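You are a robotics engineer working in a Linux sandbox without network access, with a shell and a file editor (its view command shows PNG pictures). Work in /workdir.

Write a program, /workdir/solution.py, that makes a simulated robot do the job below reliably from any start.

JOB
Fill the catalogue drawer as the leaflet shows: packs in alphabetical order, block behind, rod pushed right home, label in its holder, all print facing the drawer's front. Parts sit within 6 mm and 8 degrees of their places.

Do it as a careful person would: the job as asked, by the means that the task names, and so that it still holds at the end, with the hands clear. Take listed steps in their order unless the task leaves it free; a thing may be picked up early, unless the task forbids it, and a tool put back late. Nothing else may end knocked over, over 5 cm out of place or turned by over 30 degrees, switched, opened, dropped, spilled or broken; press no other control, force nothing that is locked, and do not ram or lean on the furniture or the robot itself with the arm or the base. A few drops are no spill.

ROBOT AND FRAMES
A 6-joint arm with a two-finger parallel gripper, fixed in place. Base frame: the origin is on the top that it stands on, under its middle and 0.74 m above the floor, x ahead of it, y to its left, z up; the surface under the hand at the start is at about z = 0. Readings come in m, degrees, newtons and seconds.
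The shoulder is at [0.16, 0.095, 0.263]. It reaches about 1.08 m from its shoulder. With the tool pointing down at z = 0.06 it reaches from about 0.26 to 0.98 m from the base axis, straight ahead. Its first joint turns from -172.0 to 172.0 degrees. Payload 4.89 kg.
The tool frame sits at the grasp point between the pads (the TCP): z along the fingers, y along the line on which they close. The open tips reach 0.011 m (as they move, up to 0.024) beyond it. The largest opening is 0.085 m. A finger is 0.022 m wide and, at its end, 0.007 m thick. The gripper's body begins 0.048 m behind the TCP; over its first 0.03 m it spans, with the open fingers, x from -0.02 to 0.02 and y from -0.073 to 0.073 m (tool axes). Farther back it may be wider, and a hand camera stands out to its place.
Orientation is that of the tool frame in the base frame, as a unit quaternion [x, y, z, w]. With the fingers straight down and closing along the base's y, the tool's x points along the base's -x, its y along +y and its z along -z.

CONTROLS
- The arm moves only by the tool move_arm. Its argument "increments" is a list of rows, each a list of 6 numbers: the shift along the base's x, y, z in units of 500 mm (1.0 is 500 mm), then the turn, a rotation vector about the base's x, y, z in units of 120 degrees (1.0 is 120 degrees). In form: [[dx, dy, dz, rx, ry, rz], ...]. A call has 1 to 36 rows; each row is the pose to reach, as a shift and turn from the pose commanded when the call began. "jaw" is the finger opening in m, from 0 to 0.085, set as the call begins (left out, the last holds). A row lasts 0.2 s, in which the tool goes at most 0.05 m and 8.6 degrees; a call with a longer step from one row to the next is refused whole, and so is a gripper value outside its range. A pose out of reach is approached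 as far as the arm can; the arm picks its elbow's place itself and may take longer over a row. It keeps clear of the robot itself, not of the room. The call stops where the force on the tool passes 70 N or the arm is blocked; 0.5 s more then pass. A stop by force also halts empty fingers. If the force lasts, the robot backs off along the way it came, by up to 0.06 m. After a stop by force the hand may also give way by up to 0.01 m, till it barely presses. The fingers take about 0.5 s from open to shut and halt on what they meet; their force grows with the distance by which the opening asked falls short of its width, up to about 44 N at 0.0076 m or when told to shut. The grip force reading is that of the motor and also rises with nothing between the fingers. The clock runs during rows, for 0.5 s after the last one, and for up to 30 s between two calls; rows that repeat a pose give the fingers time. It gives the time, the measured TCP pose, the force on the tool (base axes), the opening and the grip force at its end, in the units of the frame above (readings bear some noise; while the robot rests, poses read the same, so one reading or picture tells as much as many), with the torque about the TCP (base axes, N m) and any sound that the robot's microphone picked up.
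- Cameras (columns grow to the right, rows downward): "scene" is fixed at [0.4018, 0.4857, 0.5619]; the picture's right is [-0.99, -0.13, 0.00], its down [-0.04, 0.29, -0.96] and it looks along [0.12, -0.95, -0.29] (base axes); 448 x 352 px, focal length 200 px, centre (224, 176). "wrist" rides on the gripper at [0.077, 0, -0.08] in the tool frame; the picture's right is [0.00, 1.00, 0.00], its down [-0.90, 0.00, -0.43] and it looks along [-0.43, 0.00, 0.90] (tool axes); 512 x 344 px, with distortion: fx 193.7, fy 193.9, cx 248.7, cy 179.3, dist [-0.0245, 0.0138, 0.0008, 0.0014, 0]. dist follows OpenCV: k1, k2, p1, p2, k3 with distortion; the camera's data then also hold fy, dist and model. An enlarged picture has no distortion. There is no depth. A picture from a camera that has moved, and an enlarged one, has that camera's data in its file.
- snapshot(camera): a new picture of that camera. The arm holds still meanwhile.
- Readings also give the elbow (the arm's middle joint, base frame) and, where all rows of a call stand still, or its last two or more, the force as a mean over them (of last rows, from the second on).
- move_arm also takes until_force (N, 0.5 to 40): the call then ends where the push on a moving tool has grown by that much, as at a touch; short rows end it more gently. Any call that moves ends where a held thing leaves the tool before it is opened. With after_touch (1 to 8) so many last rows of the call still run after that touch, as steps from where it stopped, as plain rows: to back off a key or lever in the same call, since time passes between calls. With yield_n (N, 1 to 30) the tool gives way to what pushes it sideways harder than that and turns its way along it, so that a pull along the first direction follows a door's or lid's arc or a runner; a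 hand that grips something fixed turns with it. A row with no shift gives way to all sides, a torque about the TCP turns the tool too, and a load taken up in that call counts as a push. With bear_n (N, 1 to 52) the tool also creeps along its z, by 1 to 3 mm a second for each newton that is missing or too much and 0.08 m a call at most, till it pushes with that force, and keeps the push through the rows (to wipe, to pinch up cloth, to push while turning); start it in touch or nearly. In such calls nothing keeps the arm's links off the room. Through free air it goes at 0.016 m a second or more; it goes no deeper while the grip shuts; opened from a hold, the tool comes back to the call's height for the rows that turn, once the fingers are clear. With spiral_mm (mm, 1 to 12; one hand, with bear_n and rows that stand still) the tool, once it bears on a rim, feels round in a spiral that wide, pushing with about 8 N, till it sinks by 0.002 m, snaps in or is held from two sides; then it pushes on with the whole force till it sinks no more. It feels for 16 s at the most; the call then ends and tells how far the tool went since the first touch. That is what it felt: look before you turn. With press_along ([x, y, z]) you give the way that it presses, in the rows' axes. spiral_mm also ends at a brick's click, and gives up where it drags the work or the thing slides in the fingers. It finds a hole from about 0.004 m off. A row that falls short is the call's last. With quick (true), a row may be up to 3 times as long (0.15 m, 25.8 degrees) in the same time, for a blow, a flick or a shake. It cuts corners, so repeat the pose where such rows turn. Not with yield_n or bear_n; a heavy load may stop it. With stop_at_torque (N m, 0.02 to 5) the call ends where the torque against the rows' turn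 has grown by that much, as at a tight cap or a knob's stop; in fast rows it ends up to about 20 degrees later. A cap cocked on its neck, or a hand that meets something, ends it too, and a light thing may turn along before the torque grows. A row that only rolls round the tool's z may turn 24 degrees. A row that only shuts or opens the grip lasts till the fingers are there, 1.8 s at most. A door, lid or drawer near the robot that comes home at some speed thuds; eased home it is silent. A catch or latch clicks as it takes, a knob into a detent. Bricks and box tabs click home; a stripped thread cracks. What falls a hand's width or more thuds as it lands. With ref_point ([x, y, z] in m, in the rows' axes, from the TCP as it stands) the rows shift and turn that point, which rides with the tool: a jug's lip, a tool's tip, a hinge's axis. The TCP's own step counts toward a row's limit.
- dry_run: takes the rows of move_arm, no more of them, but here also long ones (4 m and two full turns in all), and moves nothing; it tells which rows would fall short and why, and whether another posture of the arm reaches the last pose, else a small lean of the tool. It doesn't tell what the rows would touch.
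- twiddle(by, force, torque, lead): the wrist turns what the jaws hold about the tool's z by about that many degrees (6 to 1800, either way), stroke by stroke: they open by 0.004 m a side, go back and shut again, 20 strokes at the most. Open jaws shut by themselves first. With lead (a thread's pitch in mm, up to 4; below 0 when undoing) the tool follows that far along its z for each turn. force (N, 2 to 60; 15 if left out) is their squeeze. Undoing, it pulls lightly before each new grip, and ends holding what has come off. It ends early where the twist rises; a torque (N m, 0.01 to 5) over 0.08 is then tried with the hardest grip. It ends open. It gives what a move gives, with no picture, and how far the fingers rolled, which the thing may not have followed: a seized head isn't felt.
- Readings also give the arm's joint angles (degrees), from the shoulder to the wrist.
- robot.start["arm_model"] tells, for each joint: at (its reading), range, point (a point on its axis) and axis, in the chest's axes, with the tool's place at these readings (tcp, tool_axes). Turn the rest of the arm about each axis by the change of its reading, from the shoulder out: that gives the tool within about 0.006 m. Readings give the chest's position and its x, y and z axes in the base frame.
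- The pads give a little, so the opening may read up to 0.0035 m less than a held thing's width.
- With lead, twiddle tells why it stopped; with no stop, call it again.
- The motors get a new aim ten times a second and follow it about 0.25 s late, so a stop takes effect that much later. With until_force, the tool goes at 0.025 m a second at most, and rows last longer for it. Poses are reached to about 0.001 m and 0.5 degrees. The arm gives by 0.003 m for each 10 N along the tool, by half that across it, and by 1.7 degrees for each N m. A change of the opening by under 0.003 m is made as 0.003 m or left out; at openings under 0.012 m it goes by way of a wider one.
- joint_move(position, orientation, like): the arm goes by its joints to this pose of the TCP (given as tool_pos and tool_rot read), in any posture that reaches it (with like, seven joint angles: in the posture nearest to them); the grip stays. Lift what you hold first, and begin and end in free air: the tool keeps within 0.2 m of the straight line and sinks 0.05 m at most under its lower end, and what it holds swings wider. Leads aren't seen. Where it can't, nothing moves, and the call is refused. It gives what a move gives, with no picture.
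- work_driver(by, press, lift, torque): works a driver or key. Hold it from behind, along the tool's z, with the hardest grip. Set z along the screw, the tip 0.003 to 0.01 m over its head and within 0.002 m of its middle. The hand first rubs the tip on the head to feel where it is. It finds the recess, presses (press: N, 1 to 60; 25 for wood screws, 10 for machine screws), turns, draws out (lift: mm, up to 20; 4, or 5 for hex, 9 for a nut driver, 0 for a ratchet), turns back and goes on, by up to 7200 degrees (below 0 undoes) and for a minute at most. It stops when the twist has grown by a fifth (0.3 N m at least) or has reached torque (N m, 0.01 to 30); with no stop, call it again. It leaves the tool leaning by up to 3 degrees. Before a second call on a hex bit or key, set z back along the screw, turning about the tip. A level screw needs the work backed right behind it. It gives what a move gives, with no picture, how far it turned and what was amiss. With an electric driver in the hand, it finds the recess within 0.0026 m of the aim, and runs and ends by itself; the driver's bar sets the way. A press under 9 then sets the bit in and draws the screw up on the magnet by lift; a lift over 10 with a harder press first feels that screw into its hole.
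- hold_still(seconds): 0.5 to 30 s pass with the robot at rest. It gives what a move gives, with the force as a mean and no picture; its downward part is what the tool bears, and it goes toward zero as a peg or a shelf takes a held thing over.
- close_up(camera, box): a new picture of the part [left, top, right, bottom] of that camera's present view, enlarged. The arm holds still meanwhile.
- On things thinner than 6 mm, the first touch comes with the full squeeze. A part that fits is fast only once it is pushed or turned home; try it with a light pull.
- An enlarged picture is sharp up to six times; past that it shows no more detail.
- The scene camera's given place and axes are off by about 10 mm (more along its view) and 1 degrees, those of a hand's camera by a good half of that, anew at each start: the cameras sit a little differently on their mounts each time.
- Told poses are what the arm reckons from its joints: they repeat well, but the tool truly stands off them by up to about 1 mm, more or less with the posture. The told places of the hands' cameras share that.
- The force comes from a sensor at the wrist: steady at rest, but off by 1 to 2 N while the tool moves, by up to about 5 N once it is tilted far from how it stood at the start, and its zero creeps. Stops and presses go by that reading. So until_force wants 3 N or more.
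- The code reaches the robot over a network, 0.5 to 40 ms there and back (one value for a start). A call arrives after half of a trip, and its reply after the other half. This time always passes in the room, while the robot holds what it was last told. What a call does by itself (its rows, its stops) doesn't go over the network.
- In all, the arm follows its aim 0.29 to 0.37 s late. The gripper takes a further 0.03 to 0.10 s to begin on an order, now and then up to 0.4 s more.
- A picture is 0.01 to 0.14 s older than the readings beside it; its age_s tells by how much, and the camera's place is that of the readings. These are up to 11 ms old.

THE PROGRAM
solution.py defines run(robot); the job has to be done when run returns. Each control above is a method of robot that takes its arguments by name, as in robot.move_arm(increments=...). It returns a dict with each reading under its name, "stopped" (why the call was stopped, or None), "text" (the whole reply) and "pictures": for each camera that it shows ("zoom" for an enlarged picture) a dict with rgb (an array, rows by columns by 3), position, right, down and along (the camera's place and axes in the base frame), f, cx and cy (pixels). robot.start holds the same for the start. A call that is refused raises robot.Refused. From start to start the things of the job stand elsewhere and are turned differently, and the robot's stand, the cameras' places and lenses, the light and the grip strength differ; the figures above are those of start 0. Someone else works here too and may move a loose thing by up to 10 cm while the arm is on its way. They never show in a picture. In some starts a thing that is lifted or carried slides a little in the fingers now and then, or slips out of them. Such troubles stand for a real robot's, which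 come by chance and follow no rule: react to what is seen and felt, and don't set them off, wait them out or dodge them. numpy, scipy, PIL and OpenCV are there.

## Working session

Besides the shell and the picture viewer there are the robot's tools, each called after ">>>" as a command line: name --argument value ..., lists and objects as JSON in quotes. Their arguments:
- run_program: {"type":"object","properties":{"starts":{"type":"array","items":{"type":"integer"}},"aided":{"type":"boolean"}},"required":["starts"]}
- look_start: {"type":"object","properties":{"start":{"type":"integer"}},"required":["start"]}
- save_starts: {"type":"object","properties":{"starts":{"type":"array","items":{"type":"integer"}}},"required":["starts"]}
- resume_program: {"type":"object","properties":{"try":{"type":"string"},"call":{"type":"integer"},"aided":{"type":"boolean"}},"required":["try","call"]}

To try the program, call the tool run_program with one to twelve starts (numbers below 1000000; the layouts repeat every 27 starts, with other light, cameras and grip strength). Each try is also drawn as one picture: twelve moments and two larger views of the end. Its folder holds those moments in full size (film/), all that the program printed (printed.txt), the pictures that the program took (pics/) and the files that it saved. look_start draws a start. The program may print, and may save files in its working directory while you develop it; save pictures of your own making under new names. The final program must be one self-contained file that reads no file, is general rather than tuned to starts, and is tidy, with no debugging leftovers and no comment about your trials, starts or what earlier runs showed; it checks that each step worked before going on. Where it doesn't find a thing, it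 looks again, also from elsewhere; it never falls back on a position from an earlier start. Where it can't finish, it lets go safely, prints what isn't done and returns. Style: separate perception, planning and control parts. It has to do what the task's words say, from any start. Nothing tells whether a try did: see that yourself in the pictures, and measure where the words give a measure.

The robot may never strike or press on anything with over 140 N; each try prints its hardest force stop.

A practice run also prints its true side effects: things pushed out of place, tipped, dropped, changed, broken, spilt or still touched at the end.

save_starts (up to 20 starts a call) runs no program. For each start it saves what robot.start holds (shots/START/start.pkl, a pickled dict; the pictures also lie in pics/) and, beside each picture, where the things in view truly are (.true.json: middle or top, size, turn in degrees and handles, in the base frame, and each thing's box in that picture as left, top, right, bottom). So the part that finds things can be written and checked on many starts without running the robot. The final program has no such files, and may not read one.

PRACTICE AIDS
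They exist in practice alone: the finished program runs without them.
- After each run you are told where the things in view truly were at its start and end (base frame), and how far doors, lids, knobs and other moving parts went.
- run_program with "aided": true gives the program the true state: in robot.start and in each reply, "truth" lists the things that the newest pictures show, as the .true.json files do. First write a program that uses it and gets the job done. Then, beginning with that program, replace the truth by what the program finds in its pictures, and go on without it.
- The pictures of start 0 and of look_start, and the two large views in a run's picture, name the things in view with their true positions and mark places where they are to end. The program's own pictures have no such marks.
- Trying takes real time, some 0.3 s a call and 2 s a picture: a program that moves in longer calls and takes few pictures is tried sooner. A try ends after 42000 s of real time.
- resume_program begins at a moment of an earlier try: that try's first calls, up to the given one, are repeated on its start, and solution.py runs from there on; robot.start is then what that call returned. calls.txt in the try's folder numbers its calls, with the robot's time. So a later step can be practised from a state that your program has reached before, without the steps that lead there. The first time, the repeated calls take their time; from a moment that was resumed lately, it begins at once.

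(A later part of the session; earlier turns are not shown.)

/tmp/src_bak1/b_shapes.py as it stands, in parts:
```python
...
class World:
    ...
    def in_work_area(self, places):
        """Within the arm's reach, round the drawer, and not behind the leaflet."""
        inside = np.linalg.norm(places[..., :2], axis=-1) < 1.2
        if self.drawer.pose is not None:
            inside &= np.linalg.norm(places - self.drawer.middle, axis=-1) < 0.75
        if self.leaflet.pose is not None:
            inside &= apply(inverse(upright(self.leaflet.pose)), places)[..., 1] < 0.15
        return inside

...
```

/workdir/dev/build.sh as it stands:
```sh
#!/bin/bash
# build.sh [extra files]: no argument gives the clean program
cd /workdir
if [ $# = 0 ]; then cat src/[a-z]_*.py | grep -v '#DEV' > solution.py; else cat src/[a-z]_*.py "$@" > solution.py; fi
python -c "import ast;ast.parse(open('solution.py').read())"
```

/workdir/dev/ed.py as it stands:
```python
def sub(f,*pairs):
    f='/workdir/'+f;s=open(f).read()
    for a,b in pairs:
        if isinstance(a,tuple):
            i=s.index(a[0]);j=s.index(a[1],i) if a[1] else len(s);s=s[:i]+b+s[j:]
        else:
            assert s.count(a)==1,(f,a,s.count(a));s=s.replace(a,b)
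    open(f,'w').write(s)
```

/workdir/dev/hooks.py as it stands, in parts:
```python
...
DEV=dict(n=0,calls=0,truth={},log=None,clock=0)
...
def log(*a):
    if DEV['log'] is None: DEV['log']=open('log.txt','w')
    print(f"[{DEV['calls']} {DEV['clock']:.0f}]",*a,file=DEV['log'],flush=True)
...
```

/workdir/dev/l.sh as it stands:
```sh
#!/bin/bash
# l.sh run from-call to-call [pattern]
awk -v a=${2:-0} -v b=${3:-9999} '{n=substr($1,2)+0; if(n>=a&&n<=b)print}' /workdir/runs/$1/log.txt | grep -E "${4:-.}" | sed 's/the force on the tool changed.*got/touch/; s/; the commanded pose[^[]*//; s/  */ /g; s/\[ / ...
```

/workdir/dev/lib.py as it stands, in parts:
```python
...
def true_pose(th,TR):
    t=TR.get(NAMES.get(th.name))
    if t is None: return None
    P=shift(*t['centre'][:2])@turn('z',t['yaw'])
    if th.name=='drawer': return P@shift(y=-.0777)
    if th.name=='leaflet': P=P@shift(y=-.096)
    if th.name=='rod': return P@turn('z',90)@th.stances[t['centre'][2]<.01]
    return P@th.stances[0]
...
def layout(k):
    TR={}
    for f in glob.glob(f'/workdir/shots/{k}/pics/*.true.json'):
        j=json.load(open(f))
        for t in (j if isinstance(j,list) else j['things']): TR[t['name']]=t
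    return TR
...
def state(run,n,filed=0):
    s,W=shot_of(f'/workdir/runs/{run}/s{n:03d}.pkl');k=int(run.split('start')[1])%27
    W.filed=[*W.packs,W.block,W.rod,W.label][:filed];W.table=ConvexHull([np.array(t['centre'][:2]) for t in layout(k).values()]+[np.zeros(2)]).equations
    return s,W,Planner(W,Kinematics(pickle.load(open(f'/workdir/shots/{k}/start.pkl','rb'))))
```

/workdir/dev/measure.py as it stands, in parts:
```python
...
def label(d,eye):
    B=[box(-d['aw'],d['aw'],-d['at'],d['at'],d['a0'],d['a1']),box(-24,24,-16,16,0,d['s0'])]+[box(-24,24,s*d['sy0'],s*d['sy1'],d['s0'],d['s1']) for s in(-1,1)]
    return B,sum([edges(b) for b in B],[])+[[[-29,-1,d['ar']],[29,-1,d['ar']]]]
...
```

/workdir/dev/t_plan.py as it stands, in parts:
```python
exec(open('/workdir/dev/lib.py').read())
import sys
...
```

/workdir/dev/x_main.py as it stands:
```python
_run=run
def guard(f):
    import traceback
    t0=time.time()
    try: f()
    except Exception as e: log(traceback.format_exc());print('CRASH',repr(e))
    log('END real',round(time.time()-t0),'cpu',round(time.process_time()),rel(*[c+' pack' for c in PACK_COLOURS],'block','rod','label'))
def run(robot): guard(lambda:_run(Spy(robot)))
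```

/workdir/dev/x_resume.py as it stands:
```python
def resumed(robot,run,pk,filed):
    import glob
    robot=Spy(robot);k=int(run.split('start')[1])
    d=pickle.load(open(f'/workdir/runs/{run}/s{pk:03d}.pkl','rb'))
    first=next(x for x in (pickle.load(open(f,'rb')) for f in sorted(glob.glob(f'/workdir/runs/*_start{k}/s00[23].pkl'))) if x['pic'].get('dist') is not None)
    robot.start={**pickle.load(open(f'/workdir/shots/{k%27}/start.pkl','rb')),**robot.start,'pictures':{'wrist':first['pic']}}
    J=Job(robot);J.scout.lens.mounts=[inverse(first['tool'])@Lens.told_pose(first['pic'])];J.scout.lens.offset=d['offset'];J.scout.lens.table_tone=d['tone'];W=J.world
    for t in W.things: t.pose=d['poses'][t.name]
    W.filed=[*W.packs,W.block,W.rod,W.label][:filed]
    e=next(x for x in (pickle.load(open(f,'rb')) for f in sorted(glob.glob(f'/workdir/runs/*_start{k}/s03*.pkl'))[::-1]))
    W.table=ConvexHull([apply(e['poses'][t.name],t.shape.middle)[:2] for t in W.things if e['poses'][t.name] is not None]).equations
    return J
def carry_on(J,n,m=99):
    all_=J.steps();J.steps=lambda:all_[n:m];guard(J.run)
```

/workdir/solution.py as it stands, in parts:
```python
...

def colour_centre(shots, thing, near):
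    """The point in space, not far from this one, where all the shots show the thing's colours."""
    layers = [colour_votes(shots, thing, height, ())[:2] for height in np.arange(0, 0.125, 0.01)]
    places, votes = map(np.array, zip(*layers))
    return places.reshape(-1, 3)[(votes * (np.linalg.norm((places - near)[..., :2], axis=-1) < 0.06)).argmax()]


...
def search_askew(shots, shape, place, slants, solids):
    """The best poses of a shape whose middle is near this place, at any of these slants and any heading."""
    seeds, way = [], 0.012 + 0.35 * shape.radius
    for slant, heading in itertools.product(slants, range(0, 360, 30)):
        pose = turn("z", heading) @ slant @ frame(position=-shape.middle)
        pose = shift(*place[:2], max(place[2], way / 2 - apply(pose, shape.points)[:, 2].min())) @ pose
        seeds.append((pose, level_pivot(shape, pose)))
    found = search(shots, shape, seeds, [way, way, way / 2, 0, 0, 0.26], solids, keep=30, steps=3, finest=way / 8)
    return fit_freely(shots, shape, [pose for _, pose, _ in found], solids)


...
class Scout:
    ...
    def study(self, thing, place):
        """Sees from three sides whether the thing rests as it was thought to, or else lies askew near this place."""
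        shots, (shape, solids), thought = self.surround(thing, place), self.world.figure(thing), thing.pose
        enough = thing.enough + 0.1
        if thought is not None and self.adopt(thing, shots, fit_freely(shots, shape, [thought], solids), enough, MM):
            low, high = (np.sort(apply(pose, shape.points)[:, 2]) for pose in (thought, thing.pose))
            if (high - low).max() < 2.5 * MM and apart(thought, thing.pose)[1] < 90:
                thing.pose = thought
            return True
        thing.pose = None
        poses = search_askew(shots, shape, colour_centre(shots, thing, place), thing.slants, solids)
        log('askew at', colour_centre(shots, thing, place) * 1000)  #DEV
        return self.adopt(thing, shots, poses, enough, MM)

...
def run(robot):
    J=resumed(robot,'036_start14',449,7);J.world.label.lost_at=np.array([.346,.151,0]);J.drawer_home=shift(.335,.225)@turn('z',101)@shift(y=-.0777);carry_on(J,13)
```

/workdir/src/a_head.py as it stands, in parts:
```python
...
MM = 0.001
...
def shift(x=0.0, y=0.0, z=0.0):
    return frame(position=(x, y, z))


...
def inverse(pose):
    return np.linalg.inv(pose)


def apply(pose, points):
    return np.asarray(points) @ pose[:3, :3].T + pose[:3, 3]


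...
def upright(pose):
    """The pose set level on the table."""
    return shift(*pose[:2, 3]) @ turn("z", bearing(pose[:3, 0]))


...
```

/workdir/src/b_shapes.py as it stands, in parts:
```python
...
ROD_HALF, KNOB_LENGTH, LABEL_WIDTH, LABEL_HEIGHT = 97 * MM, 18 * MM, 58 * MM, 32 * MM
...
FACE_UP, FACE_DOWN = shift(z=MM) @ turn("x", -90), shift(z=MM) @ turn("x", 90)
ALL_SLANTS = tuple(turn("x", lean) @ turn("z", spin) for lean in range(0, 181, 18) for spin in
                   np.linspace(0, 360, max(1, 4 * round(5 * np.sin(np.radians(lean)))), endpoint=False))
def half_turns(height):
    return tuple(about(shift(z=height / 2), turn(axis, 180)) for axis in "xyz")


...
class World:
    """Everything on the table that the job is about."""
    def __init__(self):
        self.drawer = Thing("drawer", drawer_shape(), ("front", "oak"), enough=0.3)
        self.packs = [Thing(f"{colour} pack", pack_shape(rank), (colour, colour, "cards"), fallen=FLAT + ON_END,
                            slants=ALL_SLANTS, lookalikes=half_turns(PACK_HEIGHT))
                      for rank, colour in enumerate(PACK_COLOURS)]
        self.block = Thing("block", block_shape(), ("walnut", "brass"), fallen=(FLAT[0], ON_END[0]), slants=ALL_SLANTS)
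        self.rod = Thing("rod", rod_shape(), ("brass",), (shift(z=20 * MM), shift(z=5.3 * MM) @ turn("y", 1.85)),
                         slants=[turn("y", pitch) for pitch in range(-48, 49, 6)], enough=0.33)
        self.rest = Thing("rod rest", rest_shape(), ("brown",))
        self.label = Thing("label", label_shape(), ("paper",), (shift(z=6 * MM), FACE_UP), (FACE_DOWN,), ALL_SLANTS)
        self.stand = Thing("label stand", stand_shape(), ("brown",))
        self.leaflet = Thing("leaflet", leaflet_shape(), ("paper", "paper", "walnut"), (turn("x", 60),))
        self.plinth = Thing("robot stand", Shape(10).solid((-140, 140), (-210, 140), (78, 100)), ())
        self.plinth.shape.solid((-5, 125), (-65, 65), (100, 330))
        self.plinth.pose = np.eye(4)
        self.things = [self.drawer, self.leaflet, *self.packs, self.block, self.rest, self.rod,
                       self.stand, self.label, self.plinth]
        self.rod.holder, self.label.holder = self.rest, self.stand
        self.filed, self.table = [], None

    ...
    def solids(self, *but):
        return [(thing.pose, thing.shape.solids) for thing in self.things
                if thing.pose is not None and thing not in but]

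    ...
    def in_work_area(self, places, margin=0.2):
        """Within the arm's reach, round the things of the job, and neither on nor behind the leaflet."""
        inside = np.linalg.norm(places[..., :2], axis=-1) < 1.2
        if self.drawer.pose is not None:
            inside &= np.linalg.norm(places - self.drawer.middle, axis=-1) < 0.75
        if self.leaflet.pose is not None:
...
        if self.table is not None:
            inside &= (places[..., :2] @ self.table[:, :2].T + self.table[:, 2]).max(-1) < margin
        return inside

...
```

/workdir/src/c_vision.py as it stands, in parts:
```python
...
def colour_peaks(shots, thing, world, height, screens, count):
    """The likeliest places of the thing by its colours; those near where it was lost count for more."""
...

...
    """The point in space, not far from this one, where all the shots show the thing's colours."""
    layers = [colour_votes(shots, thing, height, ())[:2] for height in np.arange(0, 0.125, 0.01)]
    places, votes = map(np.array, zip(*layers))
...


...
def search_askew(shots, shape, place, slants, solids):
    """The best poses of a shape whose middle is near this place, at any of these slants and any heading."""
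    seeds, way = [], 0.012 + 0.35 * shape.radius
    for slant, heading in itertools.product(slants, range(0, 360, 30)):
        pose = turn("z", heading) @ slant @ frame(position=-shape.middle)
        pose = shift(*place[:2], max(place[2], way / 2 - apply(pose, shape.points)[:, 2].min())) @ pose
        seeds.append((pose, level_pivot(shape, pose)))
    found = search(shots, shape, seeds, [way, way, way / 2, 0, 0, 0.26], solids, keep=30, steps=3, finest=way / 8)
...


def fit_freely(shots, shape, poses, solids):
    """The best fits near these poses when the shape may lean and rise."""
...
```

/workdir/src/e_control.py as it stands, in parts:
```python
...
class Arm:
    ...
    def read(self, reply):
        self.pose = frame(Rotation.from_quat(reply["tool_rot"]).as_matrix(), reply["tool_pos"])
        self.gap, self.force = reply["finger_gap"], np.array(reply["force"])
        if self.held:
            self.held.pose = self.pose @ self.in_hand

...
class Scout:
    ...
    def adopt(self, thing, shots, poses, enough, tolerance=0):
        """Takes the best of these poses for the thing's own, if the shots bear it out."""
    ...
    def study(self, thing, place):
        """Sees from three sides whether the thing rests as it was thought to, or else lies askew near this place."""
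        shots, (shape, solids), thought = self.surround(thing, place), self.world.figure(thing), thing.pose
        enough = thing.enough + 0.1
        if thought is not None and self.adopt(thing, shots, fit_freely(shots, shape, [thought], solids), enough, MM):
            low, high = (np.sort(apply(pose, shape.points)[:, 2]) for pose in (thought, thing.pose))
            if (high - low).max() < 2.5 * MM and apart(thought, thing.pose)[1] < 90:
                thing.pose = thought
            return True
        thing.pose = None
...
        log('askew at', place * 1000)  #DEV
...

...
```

```bash
cd /workdir && dev/l.sh 038_start14 | grep -v 'accept drawer' | cut -c1-140 | head -50
```

```text
[0 0] STEP insert_label cpu 1
[4 1036] REJECT label [0.14 0.14 0.12] [259.9 -199.49 22. ] 92.1 T[344. 151. 97.] y-169.0 t32
[6 1041] accept label [0.43 0.37 0.31] [485.82 241.1 22. ] -93.1 T[344. 151. 97.] y-169.0 t32
[12 1054] REJECT3 label [0.43 0.39 0.34] [489.7 247.57 15.84] -94.1 [-0.21 -0.21 0.96] T[344. 151. 97.] y-169.0 t32
[12 1054] askew at [540. 230. 120.]
[12 1054] accept3 label [0.6 0.59 0.56] [533.83 227.82 101.95] -92.6 [0.09 0.09 -0.99] T[344. 151. 97.] y-169.0 t32
[14 1080] accept label [0.37 0.35 0.31] [532.66 226.33 101.95] -91.6 [0.09 0.09 -0.99] T[344. 151. 97.] y-169.0 t32
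[16 1086] REJECT label [0.27 0.24 0.16] [533.28 226.32 101.95] -95.9 [0.09 0.09 -0.99] T[344. 151. 97.] y-169.0 t32
[16 1086] SETBACK the label is not where it was
[18 1090] accept label [0.31 0.29 0.24] [531.42 237.37 101.95] -93.1 [0.09 0.09 -0.99] T[344. 151. 97.] y-169.0 t32
[24 1102] REJECT3 label [0.48 0.42 0.4 ] [535.89 245.54 102.47] -93.1 [-0. 0.23 -0.97] T[344. 151. 97.] y-169.0 t32
[24 1102] askew at [550. 200. 120.]
[24 1102] REJECT3 label [] [547.96 212.22 111.85] -3.2 [0.86 0.5 0.06] T[344. 151. 97.] y-169.0 t32
[28 1134] REJECT label [0.15 0.15 0.12] [259.95 -212.47 22. ] 92.2 T[344. 151. 97.] y-169.0 t32
[30 1138] REJECT label [] [482.36 163.77 22. ] -93.1 T[344. 151. 97.] y-169.0 t32
[32 1141] accept label [0.58 0.55 0.55] [486.82 248.18 22. ] -93.1 [0. 0. -1.] T[344. 151. 97.] y-169.0 t32
[38 1152] REJECT3 label [0.4 0.36] [490.32 253.11 16.94] -93.7 [-0.14 0.23 -0.96] T[344. 151. 97.] y-169.0 t32
[38 1152] askew at [530. 230. 120.]
[38 1152] accept3 label [0.57 0.57 0.51] [532.36 209.07 102.35] -93.1 [-0. 0.1 -1. ] T[344. 151. 97.] y-169.0 t32
[40 1184] accept label [0.4 0.39 0.34] [531.98 211.92 102.35] -93.0 [-0. 0.1 -1. ] T[344. 151. 97.] y-169.0 t32
[42 1188] REJECT label [0.28 0.25 0.17] [533.09 226.07 102.35] -93.0 [-0. 0.1 -1. ] T[344. 151. 97.] y-169.0 t32
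[42 1188] SETBACK the label is not where it was
[44 1193] accept label [0.34 0.32 0.26] [530.8 226.38 102.35] -93.1 [-0. 0.1 -1. ] T[344. 151. 97.] y-169.0 t32
[50 1204] accept3 label [0.5 0.45 0.41] [535.96 226.82 105.52] -93.2 [0.01 0.24 -0.97] T[344. 151. 97.] y-169.0 t32
[52 1207] accept label [0.54 0.47 0.42] [536.21 229.61 105.52] 87.0 [-0.01 -0.24 -0.97] T[344. 151. 97.] y-169.0 t32
[54 1212] REJECT label [0.17 0.16 0.13] [533. 226.46 105.52] 80.5 [-0.01 -0.24 -0.97] T[344. 151. 97.] y-169.0 t32
[54 1212] SETBACK the label is not where it was
[56 1216] accept label [0.32 0.3 0.24] [528.07 224.85 105.52] 87.1 [-0.01 0.24 0.97] T[344. 151. 97.] y-169.0 t32
[62 1227] REJECT3 label [0.48 0.42 0.4 ] [535.95 225.69 103.46] 86.7 [0.01 0.22 0.98] T[344. 151. 97.] y-169.0 t32
[62 1227] askew at [550. 190. 120.]
[62 1227] REJECT3 label [0.49 0.45 0.44] [530.11 168.03 94.71] -91.3 [0.02 0.26 -0.97] T[344. 151. 97.] y-169.0 t32
[66 1260] REJECT label [0.14 0.13 0.11] [260. -216.18 22. ] 92.2 T[344. 151. 97.] y-169.0 t32
[68 1264] REJECT label [] [481.83 153.47 22. ] -93.1 T[344. 151. 97.] y-169.0 t32
[70 1266] accept label [0.52 0.47 0.34] [488.25 273.97 22. ] 86.8 [-0. -0. -1.] T[344. 151. 97.] y-169.0 t32
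[76 1277] accept3 label [0.53 0.48 0.47] [491.92 270.84 19.64] -96.1 [-0.19 0.26 -0.95] T[344. 151. 97.] y-169.0 t32
[78 1280] accept label [0.79 0.68 0.63] [491.2 258.7 19.64] -96.1 [-0.19 0.26 -0.95] T[344. 151. 97.] y-169.0 t32
[80 1284] REJECT label [] [493.39 270.59 19.64] -105.3 [-0.19 0.26 -0.95] T[344. 151. 97.] y-169.0 t32
[80 1284] SETBACK the label is not where it was
[82 1288] REJECT label [0.24 0.23 0.2 ] [490.68 246.65 19.64] -102.7 [-0.19 0.26 -0.95] T[344. 151. 97.] y-169.0 t32
[86 1294] REJECT label [0.16 0.16 0.13] [259.94 -213.32 22. ] 92.2 T[344. 151. 97.] y-169.0 t32
[89 1303] REJECT label [0.15 0.15 0.14] [603.18 428.57 22. ] 89.9 T[344. 151. 97.] y-169.0 t32
[91 1307] accept label [0.59 0.56 0.55] [485.18 221.92 22. ] -93.2 [0. 0. -1.] T[344. 151. 97.] y-169.0 t32
[97 1319] REJECT3 label [] [488.3 222.83 16.11] -93.0 [0.02 0.26 -0.97] T[344. 151. 97.] y-169.0 t32
[97 1319] askew at [530. 210. 120.]
[97 1319] accept3 label [0.53 0.53 0.53] [531.85 197.98 105.27] -93.1 [-0. 0.09 -1. ] T[344. 151. 97.] y-169.0 t32
[99 1351] accept label [0.47 0.44 0.42] [532.58 211.98 105.27] 86.9 [0. -0.09 -1. ] T[344. 151. 97.] y-169.0 t32
[101 1356] REJECT label [0.16 0.07 0.06] [529.98 227.1 105.27] 86.9 [0. -0.09 -1. ] T[344. 151. 97.] y-169.0 t32
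[101 1356] SETBACK the label is not where it was
[103 1360] accept label [0.34 0.33 0.28] [533.92 226.23 105.27] -93.0 [-0. 0.09 -1. ] T[344. 151. 97.] y-169.0 t32
[109 1371] accept3 label [0.58 0.49 0.48] [535.55 226.81 100.86] -93.2 [0.01 0.23 -0.97] T[344. 151. 97.] y-169.0 t32
```

```bash
cd /workdir && python - <<'EOF'
exec(open('dev/ed.py').read())
sub('src/b_shapes.py',
('''(shift(z=6 * MM), FACE_UP), (FACE_DOWN,),
                           ALL_SLANTS, half_turns(LABEL_HEIGHT))''','''(shift(z=6 * MM), FACE_UP), (FACE_DOWN,), ALL_SLANTS)'''),
("and not behind the leaflet.","and neither on nor behind the leaflet."),
('''            inside &= apply(inverse(upright(self.leaflet.pose)), places)[..., 1] < 0.15
''','''            local = apply(inverse(upright(self.leaflet.pose)), places)
            inside &= local[..., 1] < np.where(np.abs(local[..., 0]) < 0.22, -0.012, 0.15)
'''))
sub('src/c_vision.py',
("    return fit_freely(shots, shape, [pose for _, pose, _ in found], solids)","    return fit_freely(shots, shape, fit_freely(shots, shape, [pose for _, pose, _ in found], solids), solids)"),
("def colour_centre(shots, thing, near):","def colour_centre(shots, thing, world, near):"),
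("    return places.reshape(-1, 3)[(votes * (np.linalg.norm((places - near)[..., :2], axis=-1) < 0.06)).argmax()]",
 "    votes *= world.in_work_area(places) & (np.linalg.norm((places - near)[..., :2], axis=-1) < 0.06)\n    return places.reshape(-1, 3)[votes.argmax()]"))
sub('src/e_control.py',
("        poses = search_askew(shots, shape, colour_centre(shots, thing, place), thing.slants, solids)\n        log('askew at', colour_centre(shots, thing, place) * 1000)  #DEV\n        return self.adopt(thing, shots, poses, enough, MM)",
 "        place = colour_centre(shots, thing, self.world, place)\n        log('askew at', place * 1000)  #DEV\n        return self.adopt(thing, shots, search_askew(shots, shape, place, thing.slants, solids), enough, MM)"))
exec(open('/workdir/dev/lib.py').read())
for k in range(27):
    TR=layout(k);W=World();L=true_pose(W.leaflet,TR)
    if L is None: continue
    for n,t in TR.items():
        x,y,_=apply(inverse(upright(L)),t['centre'])
        if 'leaflet' not in n and y>-.05 and abs(x)<.27: print(k,n,round(x,3),round(y,3))
s,W,P=state('036_start14',449,7);W.label.lost_at=np.array([.346,.151,0])
print(np.array(colour_peaks([s],W.label,W,.05,W.solids(*[t for t in W.things if t is not W.leaflet]),4))*1000)
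EOF
```

```text
22 red card pack 0.258 -0.005
[[330. 160.  50.]
 [290. 260.  50.]
 [330. 280.  50.]
 [220.  30.  50.]]
```

```bash
cd /workdir && dev/build.sh dev/hooks.py dev/x_main.py dev/x_resume.py /tmp/x.py && tail -3 solution.py
```

```text
    all_=J.steps();J.steps=lambda:all_[n:m];guard(J.run)
def run(robot):
    J=resumed(robot,'036_start14',449,7);J.world.label.lost_at=np.array([.346,.151,0]);J.drawer_home=shift(.335,.225)@turn('z',101)@shift(y=-.0777);carry_on(J,13)
```

>>> resume_program --try "036_start14" --call 447 --aided true

```text
start 14: the program ran to its end; ended at 1555 s after 222 calls; force stops 1, the hardest at 70 N; side effects: file pack was dropped, not set down; file rod was dropped, not set down; file pack was dropped, not set down; picture: runs/039_start14/film.png
truly, at the start (base frame, m): oak catalogue drawer middle [0.335, 0.225, 0.048], turned 101.0 degrees; red card pack middle [0.388, -0.005, 0.046], turned -65.0 degrees; yellow card pack middle [0.178, 0.654, 0.046], turned 118.0 degrees; green card pack middle [0.409, 0.463, 0.046], turned -97.0 degrees; blue card pack middle [0.128, 0.399, 0.046], turned 157.0 degrees; purple card pack middle [0.332, 0.621, 0.046], turned -99.0 degrees; follower block middle [0.227, 0.461, 0.048], turned -90.0 degrees; brass card rod middle [0.216, -0.067, 0.02], turned -33.0 degrees; catalogue leaflet middle [0.576, 0.193, 0.133], turned -94.0 degrees
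truly, at the end (base frame, m): oak catalogue drawer middle [0.332, 0.229, 0.048], turned 11.0 degrees; red card pack middle [0.34, 0.187, 0.052], turned 11.0 degrees; yellow card pack middle [0.334, 0.211, 0.052], turned 11.0 degrees; green card pack middle [0.331, 0.234, 0.052], turned 11.0 degrees; blue card pack middle [0.327, 0.258, 0.052], turned 11.0 degrees; purple card pack middle [0.322, 0.282, 0.052], turned 11.0 degrees; follower block middle [0.315, 0.307, 0.054], turned -169.0 degrees; drawer label middle [0.337, 0.175, 0.095], turned -10.0 degrees; catalogue leaflet middle [0.58, 0.194, 0.133], turned -93.0 degrees; rod rest middle [0.216, -0.067, 0.012], turned -123.0 degrees
Gave up because the fingers met something on the way to the label. Not done: inserting the label, seating the label, putting the drawer back, the last check.
```

```bash
cd /workdir && dev/l.sh 039_start14 | grep -v 'accept drawer' | cut -c1-140 | head -32
```

```text
[0 0] STEP insert_label cpu 0
[4 1037] REJECT label [0.14 0.11] [260.32 -203.56 1. ] 92.7 [0. -1. 0.] T[344. 151. 97.] y-169.0 t32
[6 1041] REJECT label [0.17 0.15 0.1 ] [214.22 -102.78 22. ] -122.6 T[344. 151. 97.] y-169.0 t32
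[8 1045] REJECT label [0.16 0.15 0.14] [191.64 -50.43 1. ] -89.9 [0. 1. 0.] T[344. 151. 97.] y-169.0 t32
[10 1047] accept label [0.48 0.45 0.32] [159.01 -139.7 1. ] 90.2 [-0. 1. 0.] T[344. 151. 97.] y-169.0 t32
[16 1058] REJECT3 label [0.26] [161.13 -150.43 5.81] 89.9 [-0.02 1. -0.03] T[344. 151. 97.] y-169.0 t32
[16 1058] askew at [190. -90. 120.]
[16 1058] REJECT3 label [] [171.4 -101.78 122.42] 68.4 [0.7 0.35 0.62] T[344. 151. 97.] y-169.0 t32
[23 1104] askew at [330. 150. 110.]
[23 1104] accept3 label [0.78 0.78 0.78] [343.57 151.32 97.61] -168.8 [0.53 0.01 0.85] T[344. 151. 97.] y-169.0 t32
[25 1137] accept label [0.8] [343.61 151.15 97.62] -168.8 [0.53 0. 0.85] T[344. 151. 97.] y-169.0 t32
[27 1140] accept label [0.32] [344.1 151.13 97.62] -168.8 [0.53 0. 0.85] T[344. 151. 97.] y-169.0 t32
[30 1148] gripped label 0.002 [0.1 0.8 1.8]
[31 1151] SETDOWN label [0.34 0.09 0. ] [0. -0.24 0.97]
[38 1170] REJECT label [0.16] [343.63 88.96 17.52] -168.9 [-0. -0.24 0.97] T[347. 77. 1.] y-169.0 t90
[42 1176] REJECT label [0.1 0.08 0.06] [259.25 -210.11 22. ] -87.8 T[347. 77. 1.] y-169.0 t90
[44 1180] accept label [0.69 0.69 0.64] [345.71 78.37 1.01] -168.9 [0. -1. -0.] T[347. 77. 1.] y-169.0 t90
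[50 1190] accept3 label [0.8] [345.78 77.28 -0.55] -168.9 [0.02 -1. -0.01] T[347. 77. 1.] y-169.0 t90
[52 1194] accept label [0.65] [345.58 77.51 1.01] -168.9 [0. -1. 0.] T[347. 77. 1.] y-169.0 t90
[54 1198] accept label [0.66] [345.81 78.01 1.02] -168.9 [0. -1. 0.] T[347. 77. 1.] y-169.0 t90
[57 1209] STOP row 2: the force on the tool passed its limit at 70 N (the readings are from after the stop)[-1.3, -1.2, 1.1] [0.3481, 0.0671
[57 1209] gripped label 0.058 [-1.3 -1.2 1.1]
[59 1215] STOP row 9: the held thing left the tool[-1.2, -1.6, 0.2] [0.3602, 0.0421, 0.1648] 0.0
[59 1215] SETBACK the label slipped out of the fingers
[64 1224] REJECT label [0.14 0.14] [259.29 -205.83 22. ] 92.3 T[356. 46. 1.] y-121.0 t90
[66 1227] accept label [0.63 0.58 0.53] [354.69 46.27 1.01] -121.2 [0. -1. 0.] T[356. 46. 1.] y-121.0 t90
[72 1238] accept3 label [0.81] [354.65 45.54 0.74] -121.2 [-0.01 -1. -0.02] T[356. 46. 1.] y-121.0 t90
[74 1242] accept label [0.75] [354.33 46.12 1.02] -121.4 [0. -1. 0.] T[356. 46. 1.] y-121.0 t90
[76 1244] accept label [0.62] [354.2 45.77 1.03] -121.2 [0. -1. 0.] T[356. 46. 1.] y-121.0 t90
[79 1255] gripped label 0.058 [-0.6 -0.9 4.8]
[83 1266] STOP row 4: the held thing left the tool[-1.9, -1.1, 1.3] [0.3524, 0.1298, 0.1409] 0.0
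[83 1266] SETBACK the label slipped out of the fingers
```

```bash
cd /workdir && grep -E '^\[5[5-7] ' runs/039_start14/log.txt | cut -c90-260; dev/l.sh 039_start14 84 999 | grep -vE 'accept drawer|REJECT ' | cut -c1-140 | head -36
```

```text
ings are from after the stop); the commanded pose is now the measured one [-1.3, -1.2, 1.1] [0.3481, 0.0671, 0.0226] 0.058

[101 1297] askew at [340. 170. 120.]
[101 1297] accept3 label [0.57 0.57 0.55] [336.02 172.52 93.37] 169.0 [-0.18 0.77 -0.61] T[337. 174. 95.] y-11.0 t114
[103 1329] accept label [0.46] [335.63 172.56 93.37] 169.1 [-0.18 0.77 -0.61] T[337. 174. 95.] y-11.0 t114
[105 1332] accept label [0.39] [336.31 173.4 93.38] 168.4 [-0.18 0.77 -0.61] T[337. 174. 95.] y-11.0 t114
[107 1335] accept label [0.49] [337.38 173.11 93.36] -11.2 [0.18 -0.77 -0.61] T[337. 174. 95.] y-11.0 t114
[109 1341] STOP row 17: touch [-0.3, -0.6, 0.5] [0.3338, 0.1783, 0.1173] 0.0797
[109 1341] SETBACK the fingers met something on the way to the label
[113 1347] accept label [0.32] [337.26 175.68 93.36] -10.4 [0.18 -0.77 -0.61] T[337. 175. 95.] y-11.0 t114
[119 1357] accept3 label [0.68] [336.04 174.89 94.55] -10.5 [0.18 -0.89 -0.41] T[337. 175. 95.] y-11.0 t114
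[121 1362] accept label [0.69] [336.38 174.09 94.55] -10.8 [0.18 -0.89 -0.41] T[337. 175. 95.] y-11.0 t114
[123 1365] accept label [0.34] [337.1 174.2 94.56] -10.3 [0.18 -0.89 -0.41] T[337. 175. 95.] y-11.0 t114
[125 1371] STOP row 20: touch [0.8, -0.6, 3.0] [0.3375, 0.1928, 0.121] 0.0792
[125 1371] SETBACK the fingers met something on the way to the label
[129 1377] accept label [0.59] [336.05 174.21 94.57] -10.4 [0.18 -0.89 -0.41] T[337. 175. 95.] y-10.0 t114
[135 1388] accept3 label [0.7] [335.97 174.32 94.51] -10.5 [0.18 -0.92 -0.35] T[337. 175. 95.] y-10.0 t114
[137 1392] accept label [0.66] [336.36 174.39 94.57] -10.6 [0.18 -0.89 -0.41] T[337. 175. 95.] y-10.0 t114
[139 1395] accept label [0.34] [337.17 174.5 94.58] -10.0 [0.18 -0.89 -0.41] T[337. 175. 95.] y-10.0 t114
[141 1401] STOP row 20: touch [0.3, -0.2, 2.4] [0.3376, 0.1931, 0.1209] 0.0792
[141 1401] SETBACK the fingers met something on the way to the label
[145 1408] accept label [0.6] [336.38 174.31 94.59] -10.3 [0.18 -0.89 -0.41] T[337. 175. 95.] y-10.0 t114
[151 1418] accept3 label [0.7] [336.08 174.64 94.89] -10.3 [0.17 -0.89 -0.41] T[337. 175. 95.] y-10.0 t114
[153 1422] accept label [0.66] [336.39 174.28 94.58] -10.4 [0.18 -0.89 -0.41] T[337. 175. 95.] y-10.0 t114
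[155 1425] accept label [0.36] [337.14 174.56 94.6 ] -10.0 [0.18 -0.89 -0.41] T[337. 175. 95.] y-10.0 t114
[157 1431] STOP row 20: touch [0.6, -0.2, 3.0] [0.3376, 0.1929, 0.1206] 0.0792
[157 1431] SETBACK the fingers met something on the way to the label
[161 1438] accept label [0.6] [336.33 174.49 94.6 ] -10.3 [0.18 -0.89 -0.41] T[337. 175. 95.] y-10.0 t114
[167 1448] accept3 label [0.71] [336.15 174.72 94.79] -10.2 [0.17 -0.89 -0.41] T[337. 175. 95.] y-10.0 t114
[169 1453] accept label [0.67] [336.53 174.12 94.6 ] -10.4 [0.18 -0.89 -0.41] T[337. 175. 95.] y-10.0 t114
[171 1456] accept label [0.33] [337.2 174.57 94.62] -9.8 [0.18 -0.89 -0.41] T[337. 175. 95.] y-10.0 t114
[173 1461] STOP row 20: touch [0.8, -0.2, 3.2] [0.3378, 0.1926, 0.1207] 0.0792
[173 1461] SETBACK the fingers met something on the way to the label
[177 1468] accept label [0.59] [336.54 174.48 94.62] -10.2 [0.18 -0.89 -0.41] T[337. 175. 95.] y-10.0 t114
[183 1479] accept3 label [0.67] [336.25 174.82 94.33] -10.3 [0.17 -0.92 -0.36] T[337. 175. 95.] y-10.0 t114
[185 1483] accept label [0.67] [336.36 174. 94.62] -10.2 [0.18 -0.89 -0.41] T[337. 175. 95.] y-10.0 t114
[187 1486] accept label [0.31] [337.22 174.57 94.63] -10.0 [0.18 -0.89 -0.41] T[337. 175. 95.] y-10.0 t114
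[189 1492] STOP row 20: touch [0.2, -0.5, 2.5] [0.3377, 0.1928, 0.1211] 0.0792
```

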